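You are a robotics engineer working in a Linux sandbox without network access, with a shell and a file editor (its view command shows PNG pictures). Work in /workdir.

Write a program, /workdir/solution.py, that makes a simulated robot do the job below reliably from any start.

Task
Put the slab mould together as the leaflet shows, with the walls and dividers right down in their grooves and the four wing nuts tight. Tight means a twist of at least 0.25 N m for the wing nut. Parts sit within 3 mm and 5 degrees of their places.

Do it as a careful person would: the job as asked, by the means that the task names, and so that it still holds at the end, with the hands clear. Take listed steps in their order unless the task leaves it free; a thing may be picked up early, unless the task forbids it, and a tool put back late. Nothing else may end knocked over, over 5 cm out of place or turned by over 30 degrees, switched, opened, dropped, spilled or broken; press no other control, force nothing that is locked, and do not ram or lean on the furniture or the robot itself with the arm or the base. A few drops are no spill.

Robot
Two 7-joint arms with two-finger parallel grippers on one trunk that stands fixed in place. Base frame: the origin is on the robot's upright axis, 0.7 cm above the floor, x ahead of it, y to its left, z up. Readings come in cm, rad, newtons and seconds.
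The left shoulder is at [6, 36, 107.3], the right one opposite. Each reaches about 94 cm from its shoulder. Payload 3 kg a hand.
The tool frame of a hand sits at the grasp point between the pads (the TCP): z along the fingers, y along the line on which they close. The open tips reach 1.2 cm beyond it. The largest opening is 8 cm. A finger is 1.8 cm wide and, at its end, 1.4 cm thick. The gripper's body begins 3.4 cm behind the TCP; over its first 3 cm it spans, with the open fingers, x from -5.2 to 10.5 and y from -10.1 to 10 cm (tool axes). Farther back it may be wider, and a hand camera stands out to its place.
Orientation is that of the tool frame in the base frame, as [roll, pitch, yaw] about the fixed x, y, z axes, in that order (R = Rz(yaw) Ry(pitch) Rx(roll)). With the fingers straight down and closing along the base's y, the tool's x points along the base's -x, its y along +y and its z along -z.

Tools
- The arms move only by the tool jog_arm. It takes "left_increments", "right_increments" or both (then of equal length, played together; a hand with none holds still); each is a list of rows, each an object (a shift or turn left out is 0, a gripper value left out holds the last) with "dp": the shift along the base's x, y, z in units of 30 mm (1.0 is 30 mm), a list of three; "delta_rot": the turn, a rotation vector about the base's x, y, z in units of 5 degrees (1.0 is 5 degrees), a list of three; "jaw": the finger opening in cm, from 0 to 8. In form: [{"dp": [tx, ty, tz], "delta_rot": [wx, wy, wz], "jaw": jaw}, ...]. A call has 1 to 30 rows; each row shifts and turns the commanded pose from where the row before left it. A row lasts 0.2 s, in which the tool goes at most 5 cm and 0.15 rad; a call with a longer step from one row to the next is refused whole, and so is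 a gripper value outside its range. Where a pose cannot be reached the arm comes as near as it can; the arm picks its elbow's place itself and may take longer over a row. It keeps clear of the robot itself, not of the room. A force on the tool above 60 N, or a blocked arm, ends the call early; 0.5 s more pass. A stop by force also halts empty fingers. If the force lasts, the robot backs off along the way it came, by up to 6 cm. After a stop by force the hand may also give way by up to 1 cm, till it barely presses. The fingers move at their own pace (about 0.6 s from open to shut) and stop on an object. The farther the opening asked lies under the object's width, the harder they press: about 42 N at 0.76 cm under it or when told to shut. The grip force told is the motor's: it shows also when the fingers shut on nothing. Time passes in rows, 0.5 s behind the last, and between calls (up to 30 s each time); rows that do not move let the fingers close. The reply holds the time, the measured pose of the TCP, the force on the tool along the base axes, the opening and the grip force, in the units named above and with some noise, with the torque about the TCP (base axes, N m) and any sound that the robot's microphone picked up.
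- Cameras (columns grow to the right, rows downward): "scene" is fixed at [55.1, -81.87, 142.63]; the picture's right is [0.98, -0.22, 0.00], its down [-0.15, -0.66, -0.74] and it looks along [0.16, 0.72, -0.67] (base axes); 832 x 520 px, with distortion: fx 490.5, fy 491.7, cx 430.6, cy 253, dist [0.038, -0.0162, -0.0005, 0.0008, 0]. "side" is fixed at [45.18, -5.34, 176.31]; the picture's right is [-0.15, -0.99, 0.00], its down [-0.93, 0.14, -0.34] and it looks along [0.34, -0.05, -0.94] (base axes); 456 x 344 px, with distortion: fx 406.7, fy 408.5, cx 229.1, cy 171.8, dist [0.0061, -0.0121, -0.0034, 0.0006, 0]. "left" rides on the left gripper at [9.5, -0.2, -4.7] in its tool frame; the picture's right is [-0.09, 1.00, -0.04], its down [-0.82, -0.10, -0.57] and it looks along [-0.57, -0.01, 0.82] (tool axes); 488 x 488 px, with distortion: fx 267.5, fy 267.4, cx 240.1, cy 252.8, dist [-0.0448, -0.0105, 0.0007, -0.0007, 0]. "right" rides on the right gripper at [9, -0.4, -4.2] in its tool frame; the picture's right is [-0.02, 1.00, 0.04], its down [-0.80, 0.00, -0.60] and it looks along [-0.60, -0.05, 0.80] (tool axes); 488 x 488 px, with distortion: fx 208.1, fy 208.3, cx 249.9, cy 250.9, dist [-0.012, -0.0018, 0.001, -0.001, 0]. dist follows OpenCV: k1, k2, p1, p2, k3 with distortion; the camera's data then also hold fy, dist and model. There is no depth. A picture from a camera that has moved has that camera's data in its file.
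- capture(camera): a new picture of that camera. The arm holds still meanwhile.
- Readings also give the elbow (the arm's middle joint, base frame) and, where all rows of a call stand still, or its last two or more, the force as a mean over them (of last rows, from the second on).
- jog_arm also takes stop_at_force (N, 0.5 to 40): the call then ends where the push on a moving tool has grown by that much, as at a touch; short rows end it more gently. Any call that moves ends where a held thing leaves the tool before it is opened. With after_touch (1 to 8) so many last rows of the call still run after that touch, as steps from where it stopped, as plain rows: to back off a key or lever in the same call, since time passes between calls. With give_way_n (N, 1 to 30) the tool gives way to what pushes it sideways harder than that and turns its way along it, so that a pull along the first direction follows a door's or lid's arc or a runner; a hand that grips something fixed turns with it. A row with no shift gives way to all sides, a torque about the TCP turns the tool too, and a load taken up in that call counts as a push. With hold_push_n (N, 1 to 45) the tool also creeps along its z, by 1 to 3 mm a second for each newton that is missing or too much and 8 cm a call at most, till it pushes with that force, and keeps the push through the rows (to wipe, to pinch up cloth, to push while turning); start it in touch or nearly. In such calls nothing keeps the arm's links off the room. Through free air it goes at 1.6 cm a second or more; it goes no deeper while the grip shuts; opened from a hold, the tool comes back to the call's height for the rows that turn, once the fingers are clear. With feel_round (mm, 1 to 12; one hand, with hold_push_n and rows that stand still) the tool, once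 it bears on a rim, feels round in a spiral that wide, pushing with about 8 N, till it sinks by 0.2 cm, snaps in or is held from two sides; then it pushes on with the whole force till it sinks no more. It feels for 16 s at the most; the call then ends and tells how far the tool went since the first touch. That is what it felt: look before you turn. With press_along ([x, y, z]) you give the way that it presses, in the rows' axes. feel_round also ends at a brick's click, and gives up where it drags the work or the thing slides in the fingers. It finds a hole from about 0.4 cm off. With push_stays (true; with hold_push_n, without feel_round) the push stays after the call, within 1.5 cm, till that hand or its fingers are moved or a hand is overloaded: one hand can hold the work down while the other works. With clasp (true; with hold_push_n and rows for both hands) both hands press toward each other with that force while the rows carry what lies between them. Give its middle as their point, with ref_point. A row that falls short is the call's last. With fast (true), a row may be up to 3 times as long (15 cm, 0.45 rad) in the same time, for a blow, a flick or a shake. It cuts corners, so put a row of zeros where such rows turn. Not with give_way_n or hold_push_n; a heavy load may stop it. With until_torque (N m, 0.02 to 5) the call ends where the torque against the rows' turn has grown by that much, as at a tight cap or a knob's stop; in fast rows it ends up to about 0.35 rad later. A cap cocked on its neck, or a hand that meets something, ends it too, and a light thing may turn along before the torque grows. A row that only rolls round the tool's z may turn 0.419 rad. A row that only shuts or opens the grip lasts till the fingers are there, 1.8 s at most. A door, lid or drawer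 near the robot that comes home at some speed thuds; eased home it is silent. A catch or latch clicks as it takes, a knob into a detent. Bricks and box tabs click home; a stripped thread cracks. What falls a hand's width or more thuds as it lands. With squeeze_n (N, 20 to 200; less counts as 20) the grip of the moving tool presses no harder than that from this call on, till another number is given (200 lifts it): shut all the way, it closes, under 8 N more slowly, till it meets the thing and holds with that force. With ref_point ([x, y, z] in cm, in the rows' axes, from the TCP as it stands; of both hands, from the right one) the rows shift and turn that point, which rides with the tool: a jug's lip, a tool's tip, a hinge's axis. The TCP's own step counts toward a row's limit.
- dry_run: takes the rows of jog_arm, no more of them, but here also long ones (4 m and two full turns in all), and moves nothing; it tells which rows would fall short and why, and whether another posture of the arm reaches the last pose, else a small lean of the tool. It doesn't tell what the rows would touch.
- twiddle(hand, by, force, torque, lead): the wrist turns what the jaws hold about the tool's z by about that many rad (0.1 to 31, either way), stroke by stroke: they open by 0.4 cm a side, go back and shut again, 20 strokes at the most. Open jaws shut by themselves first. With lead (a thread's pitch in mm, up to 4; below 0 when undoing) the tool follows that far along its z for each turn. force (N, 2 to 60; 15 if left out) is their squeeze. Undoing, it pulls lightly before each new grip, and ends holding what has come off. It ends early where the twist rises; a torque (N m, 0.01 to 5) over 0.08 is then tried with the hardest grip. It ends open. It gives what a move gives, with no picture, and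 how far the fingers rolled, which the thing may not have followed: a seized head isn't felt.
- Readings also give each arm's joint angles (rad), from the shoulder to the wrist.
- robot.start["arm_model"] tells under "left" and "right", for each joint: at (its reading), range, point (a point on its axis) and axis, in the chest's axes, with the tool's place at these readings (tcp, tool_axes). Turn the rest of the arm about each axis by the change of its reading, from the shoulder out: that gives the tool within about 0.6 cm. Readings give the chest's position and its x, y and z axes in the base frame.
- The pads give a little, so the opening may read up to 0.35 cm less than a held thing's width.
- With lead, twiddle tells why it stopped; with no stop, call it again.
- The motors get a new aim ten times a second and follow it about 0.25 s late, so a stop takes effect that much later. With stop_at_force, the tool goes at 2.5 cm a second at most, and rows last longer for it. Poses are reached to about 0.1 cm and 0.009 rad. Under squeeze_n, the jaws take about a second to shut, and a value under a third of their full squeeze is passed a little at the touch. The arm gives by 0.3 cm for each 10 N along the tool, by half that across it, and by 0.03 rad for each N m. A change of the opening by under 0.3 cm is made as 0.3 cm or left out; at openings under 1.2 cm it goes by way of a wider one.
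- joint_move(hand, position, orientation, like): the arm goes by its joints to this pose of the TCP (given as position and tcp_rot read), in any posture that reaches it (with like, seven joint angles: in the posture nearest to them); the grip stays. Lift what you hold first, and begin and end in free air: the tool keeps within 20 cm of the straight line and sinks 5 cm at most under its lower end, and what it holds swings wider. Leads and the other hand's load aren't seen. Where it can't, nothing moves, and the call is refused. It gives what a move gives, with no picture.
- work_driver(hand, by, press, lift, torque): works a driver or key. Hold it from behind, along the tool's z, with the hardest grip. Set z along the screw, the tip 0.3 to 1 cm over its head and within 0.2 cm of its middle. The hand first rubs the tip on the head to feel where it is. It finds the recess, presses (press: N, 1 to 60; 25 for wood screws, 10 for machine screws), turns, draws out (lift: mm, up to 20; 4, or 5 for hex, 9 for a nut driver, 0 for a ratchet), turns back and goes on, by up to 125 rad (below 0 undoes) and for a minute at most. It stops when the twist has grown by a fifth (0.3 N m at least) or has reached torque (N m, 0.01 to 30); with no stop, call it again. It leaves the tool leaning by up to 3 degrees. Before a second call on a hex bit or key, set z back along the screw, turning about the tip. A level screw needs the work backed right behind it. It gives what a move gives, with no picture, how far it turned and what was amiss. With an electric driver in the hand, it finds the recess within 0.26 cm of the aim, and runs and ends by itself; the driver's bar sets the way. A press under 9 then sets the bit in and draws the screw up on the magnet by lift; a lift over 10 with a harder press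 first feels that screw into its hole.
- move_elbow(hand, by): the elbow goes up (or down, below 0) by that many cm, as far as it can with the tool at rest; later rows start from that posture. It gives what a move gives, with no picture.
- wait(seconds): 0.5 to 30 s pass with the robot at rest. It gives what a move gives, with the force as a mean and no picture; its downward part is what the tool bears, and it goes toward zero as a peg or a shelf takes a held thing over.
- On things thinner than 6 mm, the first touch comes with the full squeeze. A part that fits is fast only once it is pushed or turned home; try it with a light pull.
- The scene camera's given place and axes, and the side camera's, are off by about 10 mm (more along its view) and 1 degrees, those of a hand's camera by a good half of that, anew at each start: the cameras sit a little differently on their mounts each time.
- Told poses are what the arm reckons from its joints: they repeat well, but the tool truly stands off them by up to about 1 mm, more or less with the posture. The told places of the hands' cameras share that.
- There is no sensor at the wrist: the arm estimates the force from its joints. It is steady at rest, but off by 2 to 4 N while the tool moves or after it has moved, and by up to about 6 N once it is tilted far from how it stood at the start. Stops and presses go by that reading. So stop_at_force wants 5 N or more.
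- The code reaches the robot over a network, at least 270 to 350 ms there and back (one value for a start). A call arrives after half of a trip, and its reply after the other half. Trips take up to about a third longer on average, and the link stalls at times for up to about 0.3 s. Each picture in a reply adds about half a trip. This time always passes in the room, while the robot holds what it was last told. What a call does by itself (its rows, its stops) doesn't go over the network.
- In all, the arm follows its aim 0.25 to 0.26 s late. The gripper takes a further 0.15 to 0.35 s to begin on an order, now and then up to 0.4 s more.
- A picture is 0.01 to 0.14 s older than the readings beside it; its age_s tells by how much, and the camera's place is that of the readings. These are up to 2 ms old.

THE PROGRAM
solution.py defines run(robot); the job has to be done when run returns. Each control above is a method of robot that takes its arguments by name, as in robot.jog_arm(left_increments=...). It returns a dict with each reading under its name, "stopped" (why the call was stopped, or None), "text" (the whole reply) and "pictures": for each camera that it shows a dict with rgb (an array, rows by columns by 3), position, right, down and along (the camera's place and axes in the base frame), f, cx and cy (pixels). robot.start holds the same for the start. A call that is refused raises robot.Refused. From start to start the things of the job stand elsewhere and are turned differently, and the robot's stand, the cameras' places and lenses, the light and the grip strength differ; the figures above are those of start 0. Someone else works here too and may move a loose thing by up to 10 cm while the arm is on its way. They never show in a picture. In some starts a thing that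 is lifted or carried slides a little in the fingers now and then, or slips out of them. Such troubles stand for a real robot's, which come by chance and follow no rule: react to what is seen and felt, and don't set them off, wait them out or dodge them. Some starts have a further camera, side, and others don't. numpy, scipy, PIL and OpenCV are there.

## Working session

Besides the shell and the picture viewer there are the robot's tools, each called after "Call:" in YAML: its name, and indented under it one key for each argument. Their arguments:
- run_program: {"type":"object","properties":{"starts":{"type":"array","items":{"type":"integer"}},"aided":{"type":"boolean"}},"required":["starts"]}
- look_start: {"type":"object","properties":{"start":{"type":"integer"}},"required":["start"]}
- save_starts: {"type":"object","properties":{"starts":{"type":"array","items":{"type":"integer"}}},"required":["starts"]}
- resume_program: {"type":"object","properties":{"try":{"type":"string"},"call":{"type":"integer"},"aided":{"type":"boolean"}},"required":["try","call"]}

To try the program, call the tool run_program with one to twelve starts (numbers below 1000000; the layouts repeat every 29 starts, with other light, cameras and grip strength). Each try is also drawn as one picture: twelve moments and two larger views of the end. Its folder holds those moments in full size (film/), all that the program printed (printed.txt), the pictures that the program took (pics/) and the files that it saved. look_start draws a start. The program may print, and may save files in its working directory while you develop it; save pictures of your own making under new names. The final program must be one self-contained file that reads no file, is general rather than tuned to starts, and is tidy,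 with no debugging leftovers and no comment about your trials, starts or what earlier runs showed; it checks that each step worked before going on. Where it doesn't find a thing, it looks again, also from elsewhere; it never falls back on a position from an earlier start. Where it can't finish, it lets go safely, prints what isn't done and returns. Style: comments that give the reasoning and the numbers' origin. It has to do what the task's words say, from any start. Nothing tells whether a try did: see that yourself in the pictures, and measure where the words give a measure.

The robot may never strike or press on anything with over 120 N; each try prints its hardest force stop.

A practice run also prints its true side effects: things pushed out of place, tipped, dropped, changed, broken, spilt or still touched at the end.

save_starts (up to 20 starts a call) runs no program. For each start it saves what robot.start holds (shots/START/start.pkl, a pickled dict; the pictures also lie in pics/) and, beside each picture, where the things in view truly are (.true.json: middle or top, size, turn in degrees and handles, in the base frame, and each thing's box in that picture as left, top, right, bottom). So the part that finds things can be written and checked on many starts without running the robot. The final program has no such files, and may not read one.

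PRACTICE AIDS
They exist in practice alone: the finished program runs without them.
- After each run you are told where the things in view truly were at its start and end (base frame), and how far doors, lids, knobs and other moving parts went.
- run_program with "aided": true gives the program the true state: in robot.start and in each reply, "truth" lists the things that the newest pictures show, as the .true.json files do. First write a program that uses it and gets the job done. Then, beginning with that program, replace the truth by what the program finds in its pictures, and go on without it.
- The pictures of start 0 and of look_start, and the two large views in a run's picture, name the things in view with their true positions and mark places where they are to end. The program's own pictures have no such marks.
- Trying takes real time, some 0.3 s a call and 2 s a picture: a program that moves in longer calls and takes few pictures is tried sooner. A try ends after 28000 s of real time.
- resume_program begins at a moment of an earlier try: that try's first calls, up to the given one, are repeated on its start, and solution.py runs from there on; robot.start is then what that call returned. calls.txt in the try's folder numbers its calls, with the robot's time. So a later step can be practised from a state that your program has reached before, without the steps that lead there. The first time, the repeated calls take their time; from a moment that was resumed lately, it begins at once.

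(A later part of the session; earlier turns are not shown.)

```bash
cd /workdir && sed -n 330,620p src/f_*.py
```

```text
        if part not in self.loose or any(self.accept(part, slot, sure=0) for slot in slots):
            return
        slabs = [b for b in self.loose if b is not part and b.kind != "wing nut"]
        if lies_flat(part) or (kind != "clamp bar" and part.gap(slabs + [self.mould], 4) < 3):
            now = cost_alone(part)
            if now > 12 and self.shove(part, lambda: cost_alone(part, now - 2)):
                return
        if lies_flat(part):
            first, plan = self.plan_hand_over(part, goals + self.way_stations(part))
            self.hand_over(first, plan)
        else:
            plan = min((p for p in plans() if p.part is part), key=lambda p: p.cost, default=None)
            plan = plan or self.plan(part, self.arms, self.way_stations(part))
            if plan is None:
                if cost_to_lift(part) < np.inf or not self.shove(part, lambda: cost_to_lift(part)):
                    self.move_aside([part])
                return
            self.pick(plan)
        for slot, (_, goal) in zip(slots, goals):
            if goal is plan.goal:
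                self.insert(plan.arm, slot)
                return
        self.set_down(plan.arm, plan.goal)

    def way_stations(self, part):
        """Goals for a part that no one grip brings to its place. The mould's floor, or for a bar
        the walls' tops, is level and in both hands' reach. A divider would not stand there."""
        height, yaws = (WALL_TOP, (90, 270)) if part.kind == "clamp bar" else (0, (0, 180, 20, 200, -20, 160))
        goals = [self.mould.pose @ pose((x, 0, height * part.shape.scale + part.shape.size[2] / 2), turn(yaw * Z))
                 for x in (0, -1.5, 1.5) for yaw in yaws if "divider" not in part.kind]
        return [(20 + 0.1 * rank, goal) for rank, goal in enumerate(goals)
                if part.at(shifted(goal, 0.6 * Z)).gap(self.things(but=[part])) > 0.5]

    def loose_parts(self, kind):
        if kind in self.missing():
            self.search_table()
        parts = [b for b in self.loose if b.kind == kind]
        if not parts:
            raise Trouble(f"no {kind} is to be seen")
        return parts

    # ---- Wing nuts

    def wound_up(self, arm, at):
        """The hand over a point, rolled so that a half turn ends as far past mid-roll."""
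        return hand_pose(at, heading(at - arm.shoulder) + arm.roll_range.mean() + 90)

    def circle(self, arm, at, opening=None):
        """Locate the mould from three sides while hovering at a point, and end wound up.
        Seen in the very posture of the job, the arm's own errors cancel."""
        self.travel(arm, self.wound_up(arm, at) @ HALF_TURN, opening)
        views = [arm.look()]
        for _ in range(2):
            arm.spin(-90)
            views.append(arm.look())
        self.locate_mould(views)
        return views

    def start_nut(self, arm, slot):
        """Set the held nut on its stud and turn it till the thread holds it."""
        def over_stud(rise):
            """The tool's pose with the nut's foot this far above the stud's tip."""
            centre = (self.mould.pose @ slot)[:3, 3] + (self.travel_in("wing nut") + rise) * Z
            tool = self.wound_up(arm, centre)
            return shifted(tool, centre - apply(tool, arm.load.centre))

        views = self.circle(arm, over_stud(2.5)[:3, 3])
        self.check_load(arm)
        # The bar, which fills these pictures, has play; the stud itself has the last word.
        tip = apply(self.mould.pose, (*slot[:2, 3], self.shapes["base"].high[2]))
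        stud = Body("stud", STUD_TIP, pose(tip))
        hunt(stud, views, [], (0.1, 0.1, 0.03, 0, 0, 0))
        refine({stud: (0.2, 0.2, 0.05, 0, 0, 0)}, views, [], trim=ARM_ERROR, reaches=(3, 2, 2))
        log('  stud',stud.centre-tip,edge_share(stud, views, [])) #D
        if edge_share(stud, views, []) > 0.45:
            self.mould.pose = shifted(self.mould.pose, (stud.centre - tip).clip(-0.25, 0.25) * (1, 1, 0))
        for feel in (0, 0, 3, 5):
            arm.settle(over_stud(0.5))
            arm.lower(1.2, 0.15, 5.0)
            log('  on stud',arm.pose[2,3]-over_stud(0)[2,3],arm.read('ft_force')) #D
            if feel:
                arm.send([{}] * 2, hold_push_n=8, feel_round=feel)
                arm.aim = arm.pose
                log('  felt',arm.pose[:3,3]-over_stud(0)[:3,3],arm.readings['text'][-400:]) #D
            arm.spin(180, hold_push_n=6)
            arm.aim = pressed = arm.pose
            log('  turned',arm.pose[2,3]-over_stud(0)[2,3],arm.read('ft_force'),arm.read('wrist_torque'),arm.opening) #D
            # A nut whose thread has taken holds against a light pull.
            arm.slide(shifted(pressed, 0.6 * Z), 0.1, stop_at_force=12)
            log('  pulled',arm.pose[2,3]-pressed[2,3],arm.read('ft_force'),arm.opening) #D
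            self.check_load(arm)
            if arm.pose[2, 3] - pressed[2, 3] < 0.4:
                return
            arm.lift(0.5)
            arm.spin(-180)
        raise Trouble("the nut does not take the thread")

    def nut_hold(self, arm, nut):
        """The pose that holds a nut on its stud by the hub, as near wound up as the wings
        allow, and the turn that is left from there. The fingertips stay 0.45 above the
        bar, so that the same height serves from the first turn to the last."""
        on_stud = self.mould.pose @ nut.pose
        tool = self.wound_up(arm, on_stud[:3, 3] + (nut.shape.low[2] + 1.2 + 0.45) * Z)
        further = wrapped(2 * (heading(on_stud[:3, 0]) - heading(tool[:3, 0])), about=-60) / 2
        return pose(tool[:3, 3], turn(further * Z) @ tool[:3, :3]), 180 + further

    def let_go_of_nut(self, arm, nut):
        nut.pose = pose(nut.centre, turn(heading((inverse(self.mould.pose) @ arm.pose)[:3, 0]) * Z))
        arm.grip(WINGS_CLEAR)

    def screw(self, arm, nut, speeds, ease=0):
        """From open fingers round the nut, turn it by half turns, one for each of the speeds,
        till it is tight; then undo it by `ease`. Returns the turn and whether it got tight."""
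        turned, tight = 0.0, False
        for speed in speeds:
            hold, angle = self.nut_hold(arm, nut)
            arm.spin(arm.posture(arm.aim)[2] - arm.posture(hold)[2])
            arm.settle(hold, 0.15)
            arm.grip(0.0)
            _w=arm.opening #D
            if not 0.9 < arm.opening < 1.8:
                if 0.4 < arm.opening < 0.9:   # a bare stud: the nut has fallen off
                    self.take_from_mould(nut)
                    self.unchecked.remove(nut)
                arm.grip(WINGS_CLEAR)
                raise Trouble("the fingers missed the nut's hub")
            tight = bool(arm.spin(angle, speed, until_torque=TIGHT))
            turned += arm.posture(hold)[2] - arm.posture(arm.pose)[2]
            log('  stroke',round(turned),'of',round(angle),arm.pose[:3,3]-hold[:3,3],_w,arm.opening,arm.read('ft_force'),arm.read('wrist_torque')) #D
            if tight and ease:
                arm.spin(-min(ease, arm.roll_range[1] - 10 - arm.posture(arm.aim)[2]), SLOW)
            self.let_go_of_nut(arm, nut)
            if tight:
                break
        arm.lift(4)
        return turned, tight

    def advance_nut(self):
        """Take one nut a step further: stand it up, pass it across, or screw it on."""
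        def by_hub(grasp):
            return grasp[2, 2] < -0.999 and abs(grasp[0, 0]) > 0.95

        def on_studs(slots):
            return [(0, self.mould.pose @ slot @ pose(1.2 * Z, turn(yaw * Z))) for slot in slots for yaw in (0, 90, 180, 270)]

        def plan_for(nut):
            if nut.pose[2, 2] < 0.9:
                return None
            # Where no arm reaches both the nut and a stud, it changes hands on a clamp bar.
            bars = [self.mould.pose @ b.pose @ pose((x, 0, (b.shape.size[2] + nut.shape.size[2]) / 2), turn(yaw * Z))
                    for b in self.placed if b.kind == "clamp bar" and nut.centre[2] < self.mould.centre[2] + WALL_TOP
                    for x in (-4, 0, 4) for yaw in (0, 180)]
            bars = [(20 + sum(strain(arm, hand_pose(goal[:3, 3] + 4 * X)) for arm in self.arms)
                     + 0.3 * max(0, 10 - self.bench.inside(goal[:3, 3])), goal) for goal in bars]
            return self.plan(nut, self.arms, on_studs(self.slots("wing nut")) + bars, by_hub)

        nuts = self.loose_parts("wing nut")
        plan = min(filter(None, map(plan_for, nuts)), key=lambda p: p.cost, default=None)
        if plan is None:
            self.move_aside(nuts, useful=plan_for)
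            return
        self.inspect(plan.arm, plan.part)
        plan = plan_for(plan.part) if plan.part in self.loose else None
        if plan is None:
            return
        arm = plan.arm
        slot = min(self.slots("wing nut"), key=lambda s: apart(self.mould.pose @ s, plan.goal)[0])
        self.pick(plan)
        if apart(self.mould.pose @ slot, plan.goal)[0] > 3:
            self.set_down(arm, plan.goal)
            return
        self.park(arm.other)
        self.start_nut(arm, slot)
        arm.load, nut = None, self.add_to_mould("wing nut", slot)
        self.let_go_of_nut(arm, nut)
        self.unchecked.append(nut)
        # A bar juts over the walls, so a nut that is run right down levers the bar's other end
        # up. The first nut stays a little high; the second is run down and eased off again.
        if any(abs(free[0, 3] - slot[0, 3]) < 1 for free in self.slots("wing nut")):
            self.screw(arm, nut, [FAST] * FREE_STROKES)
        else:
            self.screw(arm, nut, [FAST] * FREE_STROKES + [SLOW] * 8, ease=110)

    def tighten(self):
        """Tighten the nut whose turn it is. If it still turned far, parts may have
        settled under it, so all the nuts are tried once more."""
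        nut = self.unchecked[0]
        arm = min(self.arms, key=lambda a: strain(a, self.nut_hold(a, nut)[0]) + 0.01 * apart(a.pose, self.mould.pose)[0])
        self.park(arm.other)
        self.circle(arm, self.nut_hold(arm, nut)[0][:3, 3] + 4 * Z, WINGS_CLEAR)
        hold = self.nut_hold(arm, nut)[0]
        arm.spin(arm.posture(arm.aim)[2] - arm.posture(hold)[2])
        arm.settle(shifted(hold, 4 * Z))
        if arm.lower(4) > 0.3:
            raise Trouble("the fingers met something above a nut")
        turned, tight = self.screw(arm, nut, [SLOW / 2] + [SLOW] * 11)
        log('NUT',nut.centre[:2].round(),arm.name,round(turned),tight) #D
        if not tight:
            raise Trouble("a nut turns without getting tight")
        self.unchecked.remove(nut)
        if turned > 45:   # the pads alone slip by up to 25 degrees before they meet the wings
            self.unchecked += [b for b in self.placed if b.kind == "wing nut" and b not in self.unchecked]

    # ---- The whole job

    def recover(self):
        """After trouble: put down what is still held and rise clear."""
        for arm in self.arms:
            arm.aim = arm.pose
            if arm.load and arm.opening < max(0.12, arm.load_width - 0.5):
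                arm.load = None
            if arm.load:
                self.park(arm.other)
                self.set_down(arm, arm.load_origin)

    def persist(self, step, done, tries):
        """Repeat a step till it is done, recovering from trouble on the way."""
        for attempt in range(tries):
            if done():
                return
            if attempt % 6 == 0:   # a grasp that failed may have been unlucky only
                self.tried.clear()
            try:
                checkpoint(self,(next((k for k in KIT if self.slots(k)),'tighten'),) if self.base_in_reach else step.__name__) #D
                self.recover()
                step()
            except self.setbacks as trouble:
                print("Trying again:", trouble)
                self.walls_in_doubt = True
                log('TROUBLE',trouble if isinstance(trouble,Trouble) else _tb.format_exc()); self.troubles=getattr(self,'troubles',0)+1 #D
                if self.troubles>MAX_TROUBLES: raise KeyError('too many troubles') #D
        if not done():
            raise Trouble("gave up after repeated tries")

    def next_step(self):
        """Work on the first of the leaflet's steps that is not done."""
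        kind = next((kind for kind in KIT if self.slots(kind)), None)
        if kind is None:
            self.tighten()
        elif kind == "wing nut":
            self.advance_nut()
        # A bar would clamp a leaning wall as it is.
        elif not self.placed or not (self.walls_in_doubt or kind == "clamp bar") or self.check_long_walls():
            self.walls_in_doubt = False
            self.slab_step(kind)

    def assemble(self):
        self.persist(self.survey, lambda: self.surveyed, 3)
        self.persist(self.pull_base, lambda: self.base_in_reach, 10)
        total = sum(KIT.values())
        for count in range(1, total + 1):
            self.persist(self.next_step, lambda count=count: len(self.placed) >= count, 16)
        self.persist(self.next_step, lambda: len(self.placed) == total and not self.unchecked, 40)

    def stand_back(self):
        """Leave nothing in the hands, take them clear, and tell what is not done."""
        with contextlib.suppress(*self.setbacks):
            self.recover()
        for arm in self.arms:
            with contextlib.suppress(*self.setbacks):
                if arm.load:   # it has no way back to its place: lay it on what is below
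                    arm.lower(arm.aim[2, 3] - self.bench.height)
                    self.release(arm)
                self.park(arm)
        for kind, count in KIT.items():
            left_out = count - sum(b.kind == kind for b in self.placed)
            if left_out:
                print(f"Not done: {kind}, {left_out} of {count} not in place")
        if self.unchecked:
            print(f"Not done: wing nut, {len(self.unchecked)} not known to be tight")


def run(robot):
    job = Job(robot)
    try:
        job.assemble()
        print("The mould is together and its four nuts are tight.")
    except Trouble as trouble:
        print("Stopping:", trouble)
    job.stand_back()
```

```bash
cd /workdir && cat src/d_*.py
```

```text
# --------------------------------------------------------------------------
# What stands where, and moving among it
# --------------------------------------------------------------------------

# The leaflet's steps in order. Each part's place in the mould as (x, y, z, yaw),
# with the walls' grooves facing inward, and how far it slides down into it.
WALL_TOP = 5.6 - GROOVE_DEPTH
BAR_TOP = WALL_TOP + 1.3
STEPS = (("long wall", [(0, -8.25, WALL_TOP - 2.8, 0), (0, 8.25, WALL_TOP - 2.8, 180)], GROOVE_DEPTH),
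         ("short wall", [(11.25, 0, WALL_TOP - 2.8, 90), (-11.25, 0, WALL_TOP - 2.8, -90)], 5.6),
         ("white divider", [(0, y, 2.45, 0) for y in (-2.617, 2.617)], WALL_TOP),
         ("blue divider", [(x, 0, 2.45, 90) for x in (-3.617, 3.617)], WALL_TOP),
         ("clamp bar", [(x, 0, WALL_TOP + 0.65, 90) for x in (-11.25, 11.25)], STUD_TOP - WALL_TOP),
         ("wing nut", [(x, y, BAR_TOP + 1.05, 0) for x, y in STUDS], STUD_TOP - BAR_TOP))
KIT = {kind: len(places) for kind, places, _ in STEPS}


class Scene:
    """Both arms and everything known about the table."""

    def __init__(self, robot):
        self.robot, readings = robot, dict(robot.start)
        self.arms = left, right = Arm(robot, "left", readings), Arm(robot, "right", readings)
        left.other, right.other = right, left
        self.bench = self.mould = None
        # Until it has been seen, the room's wall is taken to be an elbow's width from the shoulder.
        self.room = Body("room", Shape([box(400, (ELBOW_RADIUS + 2, 60), 400)], spacing=500), pose(left.shoulder))
        self.fixtures, self.boards, self.loose = [], [], []
        self.placed = []   # parts that are in, posed in the mould's frame
        self.shapes, self.surveyed = {}, False

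    def things(self, but=()):
        return [b for b in self.fixtures + self.boards + [self.mould] + self.loose if b is not None and b not in but]

    def clearance(self, arm, tool, opening=None, but=(), enough=2.0):
        things = self.things(but)
        return min([body.gap(things, enough) for body in arm.bodies(tool, opening)]
                   + [thing.outside(arm.balls(tool)).min() - LINK_RADIUS for thing in things])

    def way(self, arm, start, goal, opening=None, mind_other=False):
        """A free path: up as far as needed, across, bowing aside if need be, and down
        again; or None. With `mind_other` it also keeps off the other arm."""
        (low, high), other = sorted((start[2, 3], goal[2, 3])), arm.other.pose
        room = min(3.0, arm.room(start, other) - 0.5)
        if mind_other and arm.room(goal, other) < room:
            return None
        away = unit(((start + goal)[:3, 3] / 2 - other[:3, 3]) * (1, 1, 0))
        heights = (-np.inf, *(high + np.arange(0, 17, 2)), *np.arange(high - 4, low, -4))
        # A far-leaning hand may have to be set upright on the way, lest the wrist go straight.
        leaning = max(start[2, 2], goal[2, 2]) > -0.9
        for upright, bow, height in itertools.product((0, 1) if leaning else (0,), (0, 6, -6, 14), heights):
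            corners = up, over = [shifted(p, max(0, height - p[2, 3]) * Z) for p in (start, goal)]
            if upright:
                corners = [up, *(pose(p[:3, 3], turn(swing(p[:3, 2], -Z)) @ p[:3, :3]) for p in corners), over]
            if bow:
                straight = arm.route(*corners[upright:upright + 2])
                corners.insert(upright + 1, shifted(straight[len(straight) // 2], bow * away))
            across = [up] + [p for leg in zip(corners, corners[1:]) for p in arm.route(*leg)]
            checked = [up] + across[:0:-1] + [between(a, b, 0.5) for a, b in zip(across, across[1:])]
            # The corners come twice, so that the lagging arm does not cut them.
            path = arm.route(start, up) + across + [over] + arm.route(over, goal)
            if (all(arm.reaches(p, 0.4) for p in across)
                    and all(self.clearance(arm, p, opening, enough=1.5) >= 1.5 for p in checked)
                    and not (mind_other and any(arm.room(p, other) < room for p in path))):
                return path
        return None

    def mind_elbow(self, arm, path):
        """Left to itself the elbow wanders sideways from move to move, toward the room's
        wall or the other arm. Where need be, swing it to suit the path that lies ahead."""
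        def risk(joints):
            worst = 0.0
            for tool in path[1::2] + path[-1:]:
                joints = arm.track(joints, tool)
                to_wall = self.room.outside(arm.chain(joints)[1][3:4])[0]
                worst = max(worst, abs(joints[2]) + 0.3 * max(0, ELBOW_RADIUS + 4 - to_wall))
            return worst

        angles = arm.read("joint angles")
        now = risk(angles)
        if now > 0.75:
            options = [(risk(postures[k]) + 0.1 * k, postures[:k + 1])
                       for postures in map(arm.twisted, (-1, 1)) for k in range(len(postures))]
            if abs(angles[2]) > 1.2:   # from there no small steps lead back; one swing does, given room
                swung = [arm.chain(joints)[0] for joints in np.linspace(angles, arm.untwisted(), 15)]
                if all(self.clearance(arm, tool) >= 2 and arm.room(tool, arm.other.pose) > 3 for tool in swung):
                    options.append((risk(arm.untwisted()) + 0.5, [arm.untwisted()]))
            least, postures = min(options, key=lambda o: o[0], default=(now, []))
            log('  elbow',arm.name,now,least,len(postures)) #D
            if least < now - 0.15:
                with contextlib.suppress(self.robot.Refused):
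                    arm.adopt(postures)

    def travel(self, arm, goal, opening=None):
        arm.aim, widest = arm.pose, max(arm.opening, opening or 0)
        if np.all(np.less(apart(arm.aim, goal), (0.3, 1.5))) and (opening is None or abs(opening - arm.opening) < 0.1):
            return
        path = self.way(arm, arm.aim, goal, widest, True)
        if path is None and not arm.other.load:
            self.make_room(arm, goal)
            path = self.way(arm, arm.aim, goal, widest, True)
        if path is None:
            raise Trouble(f"no free way for the {arm.name} hand")
        # Elbow and fingers move only once the hand has risen out into the free.
        free = next(k for k, tool in enumerate([arm.aim] + path) if self.clearance(arm, tool, widest, enough=1.5) >= 1.5)
        stopped = arm.follow(path[:free])
        if not stopped:
            self.mind_elbow(arm, path[free:])
            stopped = arm.follow(path[free:], jaw=opening)
        if stopped or apart(arm.pose, goal)[0] > 1.0:
            raise Trouble(f"the {arm.name} hand did not arrive: {stopped}")
        arm.aim = arm.pose

    def rest(self, arm):
        """A pose out of the other arm's way: near the trunk, as far out as the room allows."""
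        for out in (50, 45, 40, 34, 30):
            tool = hand_pose((45 if out > 35 else 47, arm.side * out, arm.shoulder[2] - 8))
            if self.room.outside(apply(tool, box(20, 22, (-25, 0)))).min() > 3:
                break
        return tool

    def make_room(self, arm, goal):
        """Take the other arm to its rest or, where that is too near the goal, back and up from there."""
        other = arm.other
        for shift in ((0, 0, 0), (-6, 0, 5), (-11, 0, 11)):
            tool = shifted(self.rest(other), shift)
            if arm.room(goal, tool) > 4 and self.way(other, other.pose, tool, None, True):
                self.travel(other, tool)
                return

    def park(self, arm):
        if apart(arm.pose, self.rest(arm))[0] > 2:
            self.travel(arm, self.rest(arm))

    def look_at(self, arm, sights):
        """Pictures for (target, yaw, dip, distance) sights, each from as near that
        pose as the arm safely gets; one that it can't get near is left out."""
        views = []
        for sight in sights:
            wanted = arm.watching(*sight)
            home = unit((self.rest(arm)[:3, 3] * (1.3, 0.6, 1) - wanted[:3, 3]) * (1, 1, 0.5))
            for tool in (shifted(wanted, back * home) for back in range(16)):
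                if arm.reaches(tool, 1.5, 22) and self.clearance(arm, tool, 8) >= 2 and self.way(arm, arm.pose, tool, 8):
                    self.travel(arm, tool, 8)
                    views.append(arm.look())
                    break
        return views

    def find_base(self):
        """Find the base and, on its floor, the kit's size and both cameras' true mounts."""
        left, right = self.arms
        hands = left.shoulder[2] - 8
        views = {left: [], right: []}
        self.park(right)
        for asides in ((18, 2), (28, 10, -6)):
            views[left] += self.look_at(left, [((75, y, hands - 26), 0, 62, 36) for y in asides])
            rough = find_floor(views[left], np.arange(hands - 38, hands - 12, 2.0))
            if rough is not None:
                break
        else:
            raise Trouble("the base was not found")
        # Until the parts are known, keep above the studs, the highest thing of the kit.
        self.fixtures = [Body("ceiling", Shape([box(200, 200, (-9, STUD_TOP))], spacing=500), rough)]
        floors = []
        for arm in self.arms:
            # The mount shows only against changes of the hand's yaw, lean and distance.
            sights = [(rough[:3, 3], arm.side * yaw, dip, distance) for yaw, dip, distance in
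                      ((40, 55, 25), (0, 33, 27), (-30, 60, 20), (-40, 88, 25), (-90, 40, 25), (-140, 65, 27))]
            views[arm] += self.look_at(arm, sights)
            floors.append(calibrate(views[arm], floors[0].pose if floors else rough))
            self.park(arm)
        scale = np.mean([floor.shape.scale for floor in floors])
        self.shapes = {kind: Shape(SOLIDS[kind], scale, 0.25 if kind == "wing nut" else 0.5) for kind in SIZES}
        self.mould = Body("base", self.shapes["base"], between(floors[0].pose, floors[1].pose, 0.5))
        return views[left] + views[right]

    def sweep(self, arm, asides):
        """Pictures of one half of the table, from its front and from over its middle."""
        front, across = self.bench.axes[:, 0], self.bench.axes[:, 1] * arm.side
        spots = [self.bench.middle + aside * across for aside in asides]
        views = self.look_at(arm, [(spot - 12 * front, 0, 72, 31) for spot in spots]
                             + [(spot + 2 * front, 180, 85, 26) for spot in spots[::-1]])
        self.park(arm)
        return views

    def survey(self):
        views = self.find_base()
        self.bench = Bench(views, self.mould)
        self.fixtures, self.room = self.fixtures + self.bench.fixtures, self.bench.room
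        swept = [view for arm in self.arms for view in self.sweep(arm, (17, 28, 39))]
        self.bench = Bench(views + swept, self.mould)
        self.fixtures, self.room = self.bench.fixtures, self.bench.room
        self.boards = self.bench.boards(swept, self.mould)
        self.update(swept)
        if self.missing():
            self.search_table()
        self.surveyed = True

    def slots(self, kind):
        """The places for this kind of part that are still empty, in the mould's frame."""
        places = next(places for name, places, _ in STEPS if name == kind)
        slots = [pose(np.multiply(place[:3], self.shapes[kind].scale), turn(place[3] * Z)) for place in places]
        return [slot for slot in slots if all(apart(slot, b.pose)[0] > 0.1 for b in self.placed)]

    def travel_in(self, kind):
        return next(depth for name, _, depth in STEPS if name == kind) * self.shapes[kind].scale

    def missing(self):
        known = [b.kind for b in self.loose + self.placed + [arm.load for arm in self.arms if arm.load]]
        return [kind for kind, count in KIT.items() for _ in range(count - known.count(kind))]

    def find(self, kind, views):
        """A part of this kind that is not known yet, or None."""
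        thing, others = Body(kind, self.shapes[kind], None), self.things()
        search = thing, views, others, self.bench, Grid((72, 0), (32, 72), 0.25), self.bench.height + np.array([0, BOARD])
        if kind == "wing nut":
            return find_nut(*search)
        best = find_standing(*search)
        if self.surveyed or not best.body:   # it may have been dropped, even part way into its place
            begun = [self.mould.pose @ slot @ pose(rise * Z) for slot in self.slots(kind)
                     for rise in np.arange(0, self.travel_in(kind), 1.4)]
            for place in fallen_poses(thing, views, others, self.bench) + begun:
                body, share = fit_slab(thing.at(place), views, others, askew=True)
                if share - 0.1 > max(best.share, CREDIBLE):   # with more freedom it fits more easily
                    best = Fit(body, share - 0.1)
        log('  fit',kind,best.share) #D
        return best.body and right_way_round(best.body, views, others)

    def update(self, views):
        """Forget the parts that these pictures show gone, and search for all that are missing."""
        log('update',[(b.kind[:7],round(float(colour_share(b, views, self.things(), unseen=9)),2)) for b in self.loose]) #D
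        self.loose = [b for b in self.loose if colour_share(b, views, self.things(), unseen=1.0) > 0.4]
        for kind in self.missing():
            found = views and self.find(kind, views)
            log('  found',kind,found and (found.centre.round(2),round(heading(found.pose[:3,0])),found.pose[2,:3])) #D
            if found:
                self.loose.append(found)

    def refit(self, slab, views):
        """Bring a known slab's pose up to date; returns whether the pictures show it there."""
        plain, tilted = (fit_slab(slab, views, self.things(but=[slab]), askew) for askew in (False, True))
        # A tilt that was not known before has to prove itself.
        best = tilted if tilted.share > plain.share + 0.1 * (slab.pose[2, 2] > 0.9999) else plain
        log('slab fit',(inverse(slab.pose)@best.body.pose)[:3,3],plain.share,tilted.share,best.body.pose[2,:3],slab.kind) #D
        if best.share > CREDIBLE:
            slab.pose = best.body.pose
        return best.share > CREDIBLE

    def search_table(self):
        """Look the whole table over again."""
        views = [view for arm in self.arms for view in self.sweep(arm, (5, 17, 29, 41))]
        self.locate_mould(views)
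        self.boards = self.bench.boards(views, self.mould)
        for part in self.loose:
            if part.kind != "wing nut":   # what fell may have knocked it
                self.refit(part, views)
        self.update(views)

    def footroom(self, base):
        """How far within the table's edge each foot stands, with the base at this pose."""
        return self.bench.inside(apply(base, FEET * self.shapes["base"].scale))

    def locate_mould(self, views, others=()):
        """The mould stands loose on the table, so it is measured anew whenever it matters."""
        others, fits, last = self.loose + list(others), [], self.mould.pose
        # Where a foot has gone over the table's edge, the base dips by a degree or two.
        tilt = 0.3 * (self.footroom(last).min() < 1)
        if not tilt:
            last = shifted(last, (self.bench.height - self.mould.shape.low[2] - last[2, 3]) * Z)
        doubt = (0.3, 0.3, 0.05, tilt, tilt, 1)
        # Its parallel edges can be taken for one another, so a larger shift has to prove itself.
        for shift, handicap, wide in ((0.08, 0.0, False), (0.5, 0.05, False), (0.5, 0.1, True)):
            if not wide or max(share for share, _ in fits) < 0.55:
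                mould = self.mould.at(find_mould(self.mould.at(last), views, others) if wide else last)
                hunt(mould, views, others, (shift, shift, shift * tilt, 8 * shift * tilt, 8 * shift * tilt, 4 * shift))
                refine({mould: doubt}, views, others, reaches=(4, 3, 2))
                fits.append((edge_share(mould, views, others) - handicap, mould))
        mould = max(fits, key=lambda f: f[0])[1]
        refine({mould: doubt}, views, others, trim=ARM_ERROR, reaches=(3, 2))
        log('mould',(inverse(self.mould.pose)@mould.pose)[:3,3],[round(float(f[0]),2) for f in fits],edge_share(mould, views, others),*(['tilt',np.degrees(mould.pose[:2,2]),mould.centre[2]+mould.shape.low[2]-self.bench.height] if tilt else [])) #D
        if edge_share(mould, views, others) < 0.4:
            raise Trouble("the mould is not where it was")
        self.mould.pose = mould.pose

    def inspect(self, arm, part):
        """Look at a loose part from near by, and forget it if it is not there."""
        yaw = wrapped(2 * heading(part.pose[:3, 0])) / 2
        if part.kind == "wing nut":
            sights = [(part.centre, arm.side * way, dip, 18) for way, dip in ((30, 60), (-30, 85), (-100, 60))]
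        else:
            distance = 12 + 0.45 * part.shape.size[0]
            sights = [(part.centre, yaw + arm.side * way, dip, distance) for way, dip in ((0, 62), (-90, 92), (-90, 66))]
        views = self.look_at(arm, sights)
        if len(views) > 1 and part.kind != "wing nut" and not self.refit(part, views):
            self.loose.remove(part)
        self.update(views)
        if len(views) > 1 and part.kind == "wing nut" and part in self.loose:
            found, merit = fit_nut(part, part.centre, views, self.things(but=[part]))
            log('nut fit',merit,merit>0 and (found.centre-part.centre,found.pose[2,:3])) #D
            part.pose = found.pose if merit > 0.5 else part.pose

    def add_to_mould(self, kind, slot):
        self.placed.append(Body(kind, self.shapes[kind], slot))
        self.reshape_mould()
        return self.placed[-1]

    def take_from_mould(self, part):
        self.placed.remove(part)
        self.reshape_mould()

    def reshape_mould(self):
        solids = [apply(b.pose, corners) for b in self.placed for corners in b.shape.solids]
        self.mould.shape = Shape(self.shapes["base"].solids + solids)
```

```bash
cd /workdir && cat src/b3_*.py
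```

```text
# --------------------------------------------------------------------------
# Finding things
# --------------------------------------------------------------------------

TOPPLED = 115   # on its side a nut barely balances on its hub; a touch tips it this far, onto its wings
ARM_ERROR = (0.02, 0.02, 0.02, 0.05, 0.05, 0.05)   # of a told pose, between nearby postures
CAMERA_ERROR = (0.05, 0.05, 0.05, 0.12, 0.12, 0.12)   # with what calibration leaves of the mount's
CREDIBLE = 0.35   # the share of a slab's edges that chance alone hardly ever confirms
SLACK = 0.4       # supports are modelled this much low, so that what rests on them is clear of them
Fit = collections.namedtuple("Fit", "body share")
MATERIALS = {"long wall": "pale wood", "short wall": "pale wood", "white divider": "white",
             "blue divider": "blue", "clamp bar": "dark wood", "wing nut": "brass"}


class Grid:
    """A level raster onto which pictures are laid. Only what lies at the raster's
    height falls on the same cells in every picture."""

    def __init__(self, middle, half, cell):
        self.cell = cell
        self.axes = [np.arange(m - h, m + h, cell) for m, h in zip(middle, np.broadcast_to(half, 2))]

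    def points(self, height):
        return np.stack(np.broadcast_arrays(self.axes[0][:, None], self.axes[1], height), -1)

    def layers(self, views, material, height, bodies=(), steep=0.5):
        """Each view's likeness on the raster; NaN where it is hidden or seen too flat."""
        points = self.points(height)
        skip = max(1, round(0.75 / self.cell))
        sparse = points[skip // 2::skip, skip // 2::skip]
        layers = [np.full(points.shape[:2], np.nan, np.float32)]
        for view in views:
            seen = unit(view.pose[:3, 3] - sparse)[..., 2] > steep
            seen[seen] = view.sees(sparse[seen], bodies, 0.3)
            seen = np.pad(seen, (0, 1)).repeat(skip, 0).repeat(skip, 1)[:len(points), :points.shape[1]]
            if seen.any():
                window = ndimage.find_objects(seen.astype(int))[0]
                layer = layers[0].copy()
                layer[window] = sample(view.likeness(material), view.project(points[window]))
                layers.append(np.where(seen, layer, np.nan))
        return np.array(layers)

    def agreed(self, layers, share, least=2):
        """The value that all but this share of the views reach; 0 where too few look."""
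        count = np.isfinite(layers).sum(0)
        rank = np.rint(share * (count - 1)).astype(int).clip(0)
        return np.where(count >= least, np.take_along_axis(np.sort(layers, axis=0), rank[None], 0)[0], 0)

    def rectangles(self, image, length, width, flank, step=2):
        """Places where a rectangle stands out from all four flanks, best first,
        as (merit, x, y, yaw)."""
        rows, columns = np.nonzero(image > 0.2)
        if len(rows) * self.cell ** 2 < 0.3 * length * width:
            return []
        middle = np.array([rows.min() + rows.max(), columns.min() + columns.max()]) / 2
        half = int(np.hypot(np.ptp(rows), np.ptp(columns)) / 2 + 4 / self.cell)
        long, wide, band = (2 * int(size / self.cell / 2) + 1 for size in (length, 0.9 * width, flank))
        found = []
        for yaw in range(0, 180, step):
            spin = turn(yaw * Z)[:2, :2]
            to_image = np.c_[spin, middle - spin @ (half, half)]
            turned = cv2.warpAffine(np.float32(image), to_image[::-1], (2 * half, 2 * half),
                                    flags=cv2.WARP_INVERSE_MAP | cv2.INTER_LINEAR)
            merit = cv2.blur(turned, (long, wide))
            for axis, size, kernel, weight in ((0, width, (long, band), 0.6), (1, length, (band, wide), 0.4)):
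                outer, away = cv2.blur(turned, kernel), round((size + flank) / 2 / self.cell) + 1
                merit -= weight * np.maximum(np.roll(outer, away, axis), np.roll(outer, -away, axis))
            for row, column in np.argwhere((merit > 0.12) & (merit == cv2.dilate(merit, np.ones((wide + 4, long))))):
                at = to_image @ (column, row, 1) * self.cell + (self.axes[0][0], self.axes[1][0])
                found.append((float(merit[row, column]), *at, yaw))
        best = []
        for place in sorted(found, reverse=True):
            if len(best) < 5 and all(np.hypot(place[1] - b[1], place[2] - b[2]) > 1.2 for b in best):
                best.append(place)
        return best

    def lookup(self, image, points):
        index = [np.rint((points[..., k] - axis[0]) / self.cell).astype(int).clip(0, len(axis) - 1)
                 for k, axis in enumerate(self.axes)]
        return image[tuple(index)]


def colour_share(body, views, others, unseen=0.0):
    """How well the body's upper faces show its material, in the worst stretch of its length."""
    upward = (body.shape.normals @ body.pose[2, :3]).max(1) > 0.6
    inset = (body.shape.points - 0.15 * body.shape.normals.sum(1))[upward]
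    points = apply(body.pose, inset) + 0.1 * Z
    beside = np.outer((-0.2, 0, 0.2), unit(np.cross(Z, body.pose[:3, 0])))   # the doubt about its place
    stretches = int(body.shape.size[0] / 4) + 1
    stretch = ((inset[:, 0] / body.shape.size[0] + 0.5) * stretches).astype(int)
    hits, counts = np.zeros((2, stretches))
    for view in views:
        seen = view.sees(points, [b for b in others if b is not body], 0) & (unit(view.pose[:3, 3] - points)[:, 2] > 0.4)
        if seen.any():
            likeness = sample(view.likeness(MATERIALS[body.kind]), view.project(points[seen] + beside[:, None])).max(0)
            hits += np.bincount(stretch[seen], likeness > 0.25, stretches)
            counts += np.bincount(stretch[seen], minlength=stretches)
    return (hits / counts.clip(1))[counts > 6].min() if (counts > 6).mean() > 0.4 else unseen


def find_floor(views, heights):
    """The base's white floor, roughly: a bright rectangle in a frame of red wood."""
    grid, found = Grid((75, 0), (35, 55), 0.75), []
    for height in heights:
        image = grid.agreed(grid.layers(views, "floor", height, steep=0.35), 0.5, least=1)
        found += [(*place, height) for place in grid.rectangles(image, 20.7, 14.8, 2.5, step=5)[:1]]
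    merit, x, y, yaw, height = max(found, default=(0,) * 5)
    return pose((x, y, height), turn(yaw * Z)) if merit > 0.7 else None


def find_mould(mould, views, others):
    """The mould's rough pose after it was moved: where its rim and walls fall on wood
    and a band around it does not."""
    grid = Grid(mould.centre[:2], 35, 0.5)
    wood = grid.agreed(grid.layers(views, "dark wood", mould.centre[2], others, steep=0.25) - 0.5, 0.3, least=1)
    spots = Grid((0, 0), (17, 14), 0.7).points(0).reshape(-1, 3)
    beyond = (abs(spots[:, :2]) - mould.shape.high[:2]).max(1)
    spots, weights = spots[abs(beyond) < 2], -np.sign(beyond[abs(beyond) < 2])
    shifts = Grid((0, 0), 13, 0.5).points(0).reshape(-1, 3)
    found = []
    for spin in range(-30, 31, 3):
        turned = nudged(mould.pose, (0, 0, 0, 0, 0, spin))
        merits = grid.lookup(wood, apply(turned, spots) + shifts[:, None]) @ weights
        found.append((merits.max(), shifted(turned, shifts[merits.argmax()])))
    return max(found, key=lambda f: f[0])[1]


def calibrate(views, rough):
    """Fit one camera's mount, and the floor's place and size, to the floor's outline.

    The mounts sit up to 1.5 cm and 1 degree off their told places, far more than
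    the grooves forgive. The base lies flat, so its tilt is not left free.
    """
    floor = Body("floor", Shape(SOLIDS["floor"], 0.98, above=-0.05), rough)
    free, mount = {floor: (2, 2, 2, 0, 0, 5, 0.04)}, (0.5, 0.5, 0.8, 0.5, 0.5, 0.5)
    refine(free, views, [], mount, reaches=(40, 25, 15, 8, 5), dark=1.0)
    refine(free, views, [], mount, ARM_ERROR, reaches=(3, 2, 2))
    if edge_share(floor, views, []) < 0.85:
        raise Trouble("the pictures of the base do not agree")
    patch = apply(floor.pose, Grid((0, 0), (8, 5), 1.0).points(0).reshape(-1, 3))
    views[0].arm.white = np.median(np.concatenate(
        [sample(view.light, view.project(patch)[None])[0][view.sees(patch)] for view in views]), axis=0)
    for view in views:
        view.materials.clear()
    return floor


def cut_darkness(body, views, others):
    """How much darker the pictures are in the body's grooves or slots than beside them."""
    at, beside = {"long wall": (11.25, 1.3), "short wall": (2.617, 0.9),
                  "white divider": (3.617, 0.9), "blue divider": (2.617, 0.9)}[body.kind]
    if "wall" in body.kind:
        spots = [(0.62, z) for z in (-1, 0.5, 2)] + [(0.36, z) for z in (-2.82, 2.82)] * 3
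    else:
        way = 1 if body.kind == "white divider" else -1
        spots = [(y, way * z) for y in (-0.22, 0.22) for z in (0.5, 1.2, 1.9)] + [(0, way * 2.47)] * 3
    spots = np.array([(x, y, z) for x in (-at, at) for y, z in spots])
    points = apply(body.pose, (spots[:, None] + np.outer((0, -beside, beside), X)) * body.shape.scale)
    ratios = []
    for view in views:
        seen = view.sees(points.reshape(-1, 3), [body, *others], 0).reshape(-1, 3).all(1)
        if seen.any():
            colours = np.log(sample(view.light, view.project(points[seen])) + 0.01)
            # A slot goes right through and may show something brighter behind it.
            steps = colours[:, 1:] - colours[:, :1]
            ratios += list((steps.mean(2) if "wall" in body.kind else abs(steps).max(2)).min(1))
    return sum(ratios) / (len(ratios) + 3)


def right_way_round(body, views, others):
    """Choose among the poses with the same outline: a wall's grooves may be on the other
    face, a divider's slots in the other edge. Walls and bars are the same either way up."""
    def flipped(axis):
        return body.at(body.pose @ pose(rotation=turn(180 * axis)))

    if "divider" not in body.kind and body.pose[2, 2] < 0:
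        body = flipped(Y)
    if body.kind == "clamp bar":
        return body
    return max(body, flipped(Z if "wall" in body.kind else X), key=lambda b: cut_darkness(b, views, others))


def prism(kind, outline, low, high, spacing=2.0):
    """An upright body over the convex hull of an outline."""
    outline = np.asarray(outline, float)
    corners = [(*corner, z) for corner in outline[ConvexHull(outline).vertices] for z in (low, high)]
    return Body(kind, Shape([corners], spacing=spacing), pose())


class Bench:
    """The table: its height and outline, the room's wall, the leaflet and the boards."""

    def __init__(self, views, base):
        self.height, self.scale = base.corners[:, 2].min(), base.shape.scale
        self.middle = np.array([*base.centre[:2], self.height])
        self.grid = Grid((80, 0), (40, 85), 0.5)
        cells, bare = self.grid.points(self.height), self.shows("table", views, 0.8) > 0.5
        labels, _ = ndimage.label(ndimage.binary_opening(bare, iterations=3))
        top = cells[(labels > 0) & (np.bincount(labels.ravel())[labels] > 400)][:, :2]
        if not len(top):
            raise Trouble("the table is not in view")
        self.outline = ConvexHull(top).equations
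        # Its axes are those along which most of the top lies right at the front and left edges.
        def along_edges(axes):
            reach = top @ axes[:2, :2] * (-1, 1)
            return (reach > reach.max(0) - 1.5).sum()

        self.axes = max((turn(yaw * Z) for yaw in np.arange(-15, 15.1, 0.5)), key=along_edges)
        # The table stands in a corner: a wall of the room rises at its left end.
        left = (top @ self.axes[:2, 1]).max()
        self.room = Body("room", Shape([box(400, (left - 1, left + 50), 400)], spacing=500), pose(rotation=self.axes))
        corners = cv2.boxPoints(cv2.minAreaRect(np.float32(top)))
        self.fixtures = [self.room, prism("table", corners, self.height - 3, self.height - SLACK, 500)]
        # The leaflet is the one broad white thing behind the base; it stands about 30 high.
        depth, aside, _ = np.moveaxis((cells - base.centre) @ self.axes, 2, 0)
        behind = (depth > ((base.corners - base.centre) @ self.axes[:, 0]).max()) & (abs(aside) < 30)
        behind &= ~bare & (self.inside(cells) > 0)
        paper = ndimage.binary_dilation(behind & (self.shows("white", views, 0.5) > 0.3), iterations=10, mask=behind)
        labels, count = ndimage.label(ndimage.binary_opening(paper, iterations=3))
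        if count:
            foot = cells[labels == np.bincount(labels[labels > 0]).argmax()][:, :2]
            self.fixtures.append(prism("leaflet", foot, self.height, self.height + 30))

    def shows(self, material, views, share):
        return self.grid.agreed(self.grid.layers(views, material, self.height, steep=0.3), share, least=1)

    def inside(self, points):
        """How far points lie within the table's outline."""
        return -(points[..., :2] @ self.outline[:, :2].T + self.outline[:, 2]).max(-1)

    def boards(self, views, mould):
        """The boards: the broad things besides mould and leaflet that cover the table."""
        cells = self.grid.points(self.height + 0.5)
        covered = self.grid.agreed(1 - self.grid.layers(views, "table", self.height + BOARD), 0.2) > 0.5
        covered &= self.inside(cells) > 0
        for body in self.fixtures + [mould]:
            covered[covered] = body.outside(cells[covered]) > 0.7
        labels, count = ndimage.label(ndimage.binary_opening(covered, np.ones((9, 9))))
        outlines = [np.float32(cells[labels == k + 1][:, :2]) for k in range(count)]
        return [self.fit_board(outline, views, mould) for outline in outlines if len(outline) > 800]

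    def fit_board(self, outline, views, mould):
        """The board that best suits a covered patch, or else a plain block over the patch."""
        middle, size, yaw = cv2.minAreaRect(outline)
        fits = []
        for sizes, half in itertools.product(BOARDS, (0, 180)):
            place = pose((*middle, self.height), turn((yaw + 90 * (size[0] > size[1]) + half) * Z))
            board = Body("board", Shape(board_solids(*sizes), self.scale), place)
            hunt(board, views, [mould], (1, 1, 0, 0, 0, 3))
            refine({board: (0.3, 0.3, 0.05, 0, 0, 1)}, views, [mould])
            fits.append((edge_share(board, views, [mould]), sizes, board.pose))
        share, sizes, place = max(fits, key=lambda f: f[0])
        log('board',np.round(size,1),[round(float(f[0]),2) for f in fits],place[:3,3],heading(place[:3,0])) #D
        if share < 0.3:
            return prism("board", outline, self.height - 1, self.height + BOARD - SLACK, 0.5)
        return Body("board", Shape(board_solids(*sizes, slack=SLACK), self.scale), place)


def unexplained(grid, views, material, support, height, others, bench):
    """Where nearly all views show the material at this height over a support,
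    within the table and where no known thing stands."""
    layers = grid.layers(views, material, support + height - 0.1, others, steep=0.6)
    if material in ("white", "blue"):   # a divider's top is under two cells wide: allow a cell's error
        layers = layers * 0 + ndimage.maximum_filter(np.nan_to_num(layers), (1, 3, 3))
    image = grid.agreed(layers, 0.15)
    feet = grid.points(support + 0.2)[image > 0.05]
    image[image > 0.05] *= np.all([bench.inside(feet) > 0] + [b.outside(feet) > 0.1 for b in others], axis=0)
    return image


def fit_slab(body, views, others, askew=False):
    """The wall, divider or bar moved onto its edges, and how well it then fits."""
    body = body.at(body.pose)
    hunt(body, views, others, (1, 0.5, 0.5, 8, 2, 2) if askew else (1, 0.25, 0.25, 0, 0, 1))
    refine({body: (0.3, 0.3, 0.3, 3 * askew, askew, 2)}, views, others, reaches=(3, 2, 2))
    colour = colour_share(body, views, others)
    # What has fallen may have nudged the thing that it leans on.
    clear = all(b.outside(body.points).min() > (-0.4 if askew else -0.15) and b.outside([body.centre])[0] > 0.05
                for b in others if b.kind != "board")
    share = edge_share(body, views, others, [b for b in others if b.kind == "base"])
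    return Fit(body, share * colour * (colour > 0.5 and clear))


def find_standing(thing, views, others, bench, grid, supports):
    """The best fit for a standing wall, divider or bar that is not among `others`.

    Its upper face is searched at the height it would have on each support; the edges
    then confirm and refine what was found.
    """
    places, (length, width, height) = [], thing.shape.size
    for support in supports:
        image = unexplained(grid, views, MATERIALS[thing.kind], support, height, others, bench)
        places += [(merit, pose((x, y, support + height / 2), turn(yaw * Z)))
                   for merit, x, y, yaw in grid.rectangles(image, length, width, 0.7)]
    best, best_merit = Fit(None, 0.0), 0.0
    for merit, place in sorted(places, key=lambda p: -p[0]):
        if merit * 0.9 > best_merit:
            fit = fit_slab(thing.at(place), views, others)
            if fit.share > CREDIBLE and merit * fit.share > best_merit:
                best, best_merit = fit, merit * fit.share
    return best


class Strokes:
    """The straight edges in several pictures. Each spans a plane through its camera."""

    def __init__(self, views, material, others):
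        rays, strengths = zip(*(view.strokes(material, others) for view in views))
        owners = np.repeat(np.eye(len(views)), list(map(len, rays)), axis=0)
        self.eyes = owners @ [view.pose[:3, 3] for view in views]
        self.weights = np.float32(owners * np.concatenate(strengths)[:, None])
        self.rays = np.concatenate(rays)
        first, last = self.rays.swapaxes(0, 1)
        self.normals, self.aheads, self.asides = unit(np.cross(first, last)), unit(first + last), unit(last - first)
        self.halves = np.linalg.norm(last - first, axis=1) / np.linalg.norm(first + last, axis=1)

    def cover(self, lines, within):
        """How well each line in space, given by its ends, coincides with each stroke."""
        off, ahead, aside = (np.float32(lines @ axes.T - (self.eyes * axes).sum(1))
                             for axes in (self.normals, self.aheads, self.asides))
        places = aside / ahead.clip(1)
        overlap = np.ptp(places.clip(-self.halves, self.halves), axis=1)
        return overlap ** 2 / (np.ptp(places, axis=1) + 1e-6) / (2 * self.halves) * ramp(abs(off).max(1), 2 * within, within)

    def votes(self, lines, within):
        """How many views confirm each line."""
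        return np.concatenate([(self.cover(some, within) @ self.weights).clip(0, 1).sum(1)
                               for some in np.array_split(lines, len(lines) // 500 + 1)])

    def lines(self, wanted):
        """Lines in space where the planes of two strokes cross and further views agree,
        the most distinct first."""
        reach = (self.eyes * self.normals).sum(1) - self.eyes @ self.normals.T
        depths = reach[:, None] / (self.rays @ self.normals.T + 1e-9)
        i, j = np.nonzero(((depths > 8) & (depths < 50)).all(1) & (abs(self.normals @ self.normals.T) < 0.97))
        lines = self.eyes[i, None] + depths[i, :, j, None] * self.rays[i]
        keep = wanted(lines)
        lines, i, j = lines[keep], i[keep], j[keep]
        merits = (self.votes(lines, 0.1) - 1.8) * np.linalg.norm(lines[:, 1] - lines[:, 0], axis=1)
        while merits.max(initial=0) > 0:
            best = merits.argmax()
            yield lines[best]
            spent = self.cover(lines[best, None], 0.1)[0] > 0.3
            merits[spent[i] | spent[j]] = merits[best] = 0


def fallen_poses(thing, views, others, bench):
    """Likely poses for a slab that lies or leans anyhow: one of its long edges is laid on
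    a line that nothing known explains, and it is rolled till the others lie on strokes too."""
    strokes, (length, thickness, height) = Strokes(views, MATERIALS[thing.kind], others), thing.shape.size
    corners = np.array(box(length, thickness, height))
    edges = np.array([(a, b) for a, b in itertools.combinations(corners, 2)
                      if (a != b).sum() == 1 and np.linalg.norm(a - b) > 0.9 * height])
    weights = np.linalg.norm(edges[:, 1] - edges[:, 0], axis=1) ** 0.5

    def room(points):
        gaps = [b.outside(points.reshape(-1, 3)) - SLACK * (b.kind in ("table", "board")) for b in others]
        return np.min(gaps, axis=0).reshape(points.shape[:-1])

    def unknown(lines):
        sizes, heights = np.linalg.norm(lines[:, 1] - lines[:, 0], axis=1), lines[..., 2] - bench.height
        keep = (sizes > length / 4) & (sizes < length + 1) & (abs(heights - 7) < 7).all(1) & (bench.inside(lines).max(1) > 1.5)
        gaps = room(np.linspace(*lines[keep].swapaxes(0, 1), 4))
        keep[keep] = (gaps.mean(0) > 0.22) & (gaps.min(0) > -0.3)
        return keep

    places, chosen = [], []
    for start, end in itertools.islice(strokes.lines(unknown), 8):
        frame, play = pose((start + end) / 2, turn(swing(X, end - start))), (length - np.linalg.norm(end - start)) / 2
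        tries = [frame @ pose(shift * X, turn(roll * X)) @ pose(corner * (0, 1, 1)) for roll in range(0, 360, 6)
                 for shift in np.linspace(-play, play, 2 * int(play / 1.5 + 0.7) + 1) for corner in corners[:2]]
        gaps = room(np.array([apply(place, corners * (0.8, 0, 0.8)) for place in tries])).min(1)
        tries = list(itertools.compress(tries, gaps > -0.3))
        lines = np.reshape([apply(place, edges) for place in tries], (-1, 2, 3))
        places += zip(strokes.votes(lines, 0.15).reshape(-1, len(edges)) @ weights, tries)
    for _, place in sorted(places, key=lambda p: -p[0]):
        if len(chosen) < 12 and all(np.linalg.norm((place - other)[:3, 3]) > 0.8 for other in chosen):
            chosen.append(place)
    return chosen


def find_nut(thing, views, others, bench, grid, supports):
    """The most distinct nut that is not among `others`, or None."""
    spots = []
    for support in supports:
        image = ndimage.gaussian_filter(unexplained(grid, views, "brass", support, 0.9, others, bench), 0.6 / grid.cell)
        peaks = (image > 0.15) & (image == ndimage.maximum_filter(image, round(3 / grid.cell)))
        spots += zip(image[peaks], grid.points(support + 0.8)[peaks])
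    for _, spot in sorted(spots, key=lambda s: -s[0])[:6]:
        nut, merit = fit_nut(thing, spot, views, others)
        if merit > 0.5 and all(b.outside(apply(nut.pose, [-0.6 * Z])) > 0.3 for b in others):
            return nut
    return None


def fit_nut(thing, spot, views, others):
    """The nut near a spot, and how well it fits. Glints make edges on brass unreliable, so
    the pose is the one that stays within the brass of all views and fills it all round."""
    around = spot + np.array(box(2.0, 2.0, (0, 0.8)))
    compass = np.array(rod(0, 0, 2, (0,)))[:, :2]
    outlines, screens = [], [b for b in others if b.kind != "board"]
    for view in views:
        if unit(view.pose[:3, 3] - spot)[2] > 0.4 and view.sees(around, screens).all():
            brass, middle = view.likeness("brass") > 0.5, view.project(spot)
            per_cm = np.linalg.norm(view.project(spot + view.pose[:3, 0]) - middle)
            depth = ndimage.distance_transform_edt(brass) - ndimage.distance_transform_edt(~brass) + 0.5 - brass
            labels, pixels = ndimage.label(brass)[0][brass], np.argwhere(brass)[:, ::-1]
            distances = np.linalg.norm(pixels - middle, axis=1) / per_cm
            blob = np.isin(labels, labels[distances < 1.2])
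            # A patch that runs into other brass or wood tells nothing of the nut's extent.
            extent = (pixels[blob] @ compass.T).max(0) if blob.any() and distances[blob].max() < 3 else -np.inf
            outlines.append((per_cm, view, np.float32(ndimage.gaussian_filter(depth, 0.7) / per_cm), extent))
    if len(outlines) < 2:
        return thing, -1.0
    outlines = sorted(outlines, key=lambda o: -o[0])[:6]

    def rotations(states):
        """A state is x, y, z, yaw, the tip about the wings' line and the roll about the bore."""
        return Rotation.from_euler("ZXZ", states[:, 3:], degrees=True).as_matrix()

    def merits(states):
        points = np.einsum("sij,pj->spi", rotations(states), thing.shape.corners) + states[:, None, :3]
        misfit = 0
        for per_cm, view, depth, extent in outlines:
            pixels = view.project(points)
            for weight, lack in ((1, 0.15 - sample(depth, pixels)), (0.5, (extent - (pixels @ compass.T).max(1)) / per_cm)):
                misfit += weight * np.log1p((lack.clip(0) / 0.2) ** 2).mean(1)
        return 1 - misfit / len(outlines)

    random, results = np.random.default_rng(0), []
    for tip, roll in ((0, 0), (90, 12), (TOPPLED, 4)):
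        states = np.array([(*spot, yaw, tip, 0) for yaw in range(0, 360, 10)])
        for width in (1, 0.6, 0.4, 0.25, 0.15, 0.1, 0.05):
            jumps = random.normal(size=(600, 6)) * (0.3, 0.3, 0.4, 15, 0, roll) * width
            states = np.vstack([states, states[random.integers(len(states), size=600)] + jumps])
            states = states[np.argsort(-merits(states))[:15]]
        results.append((merits(states[:1])[0], pose(states[0, :3], rotations(states[:1])[0])))
    merit, place = max(results, key=lambda r: r[0])
    return thing.at(place), merit
```

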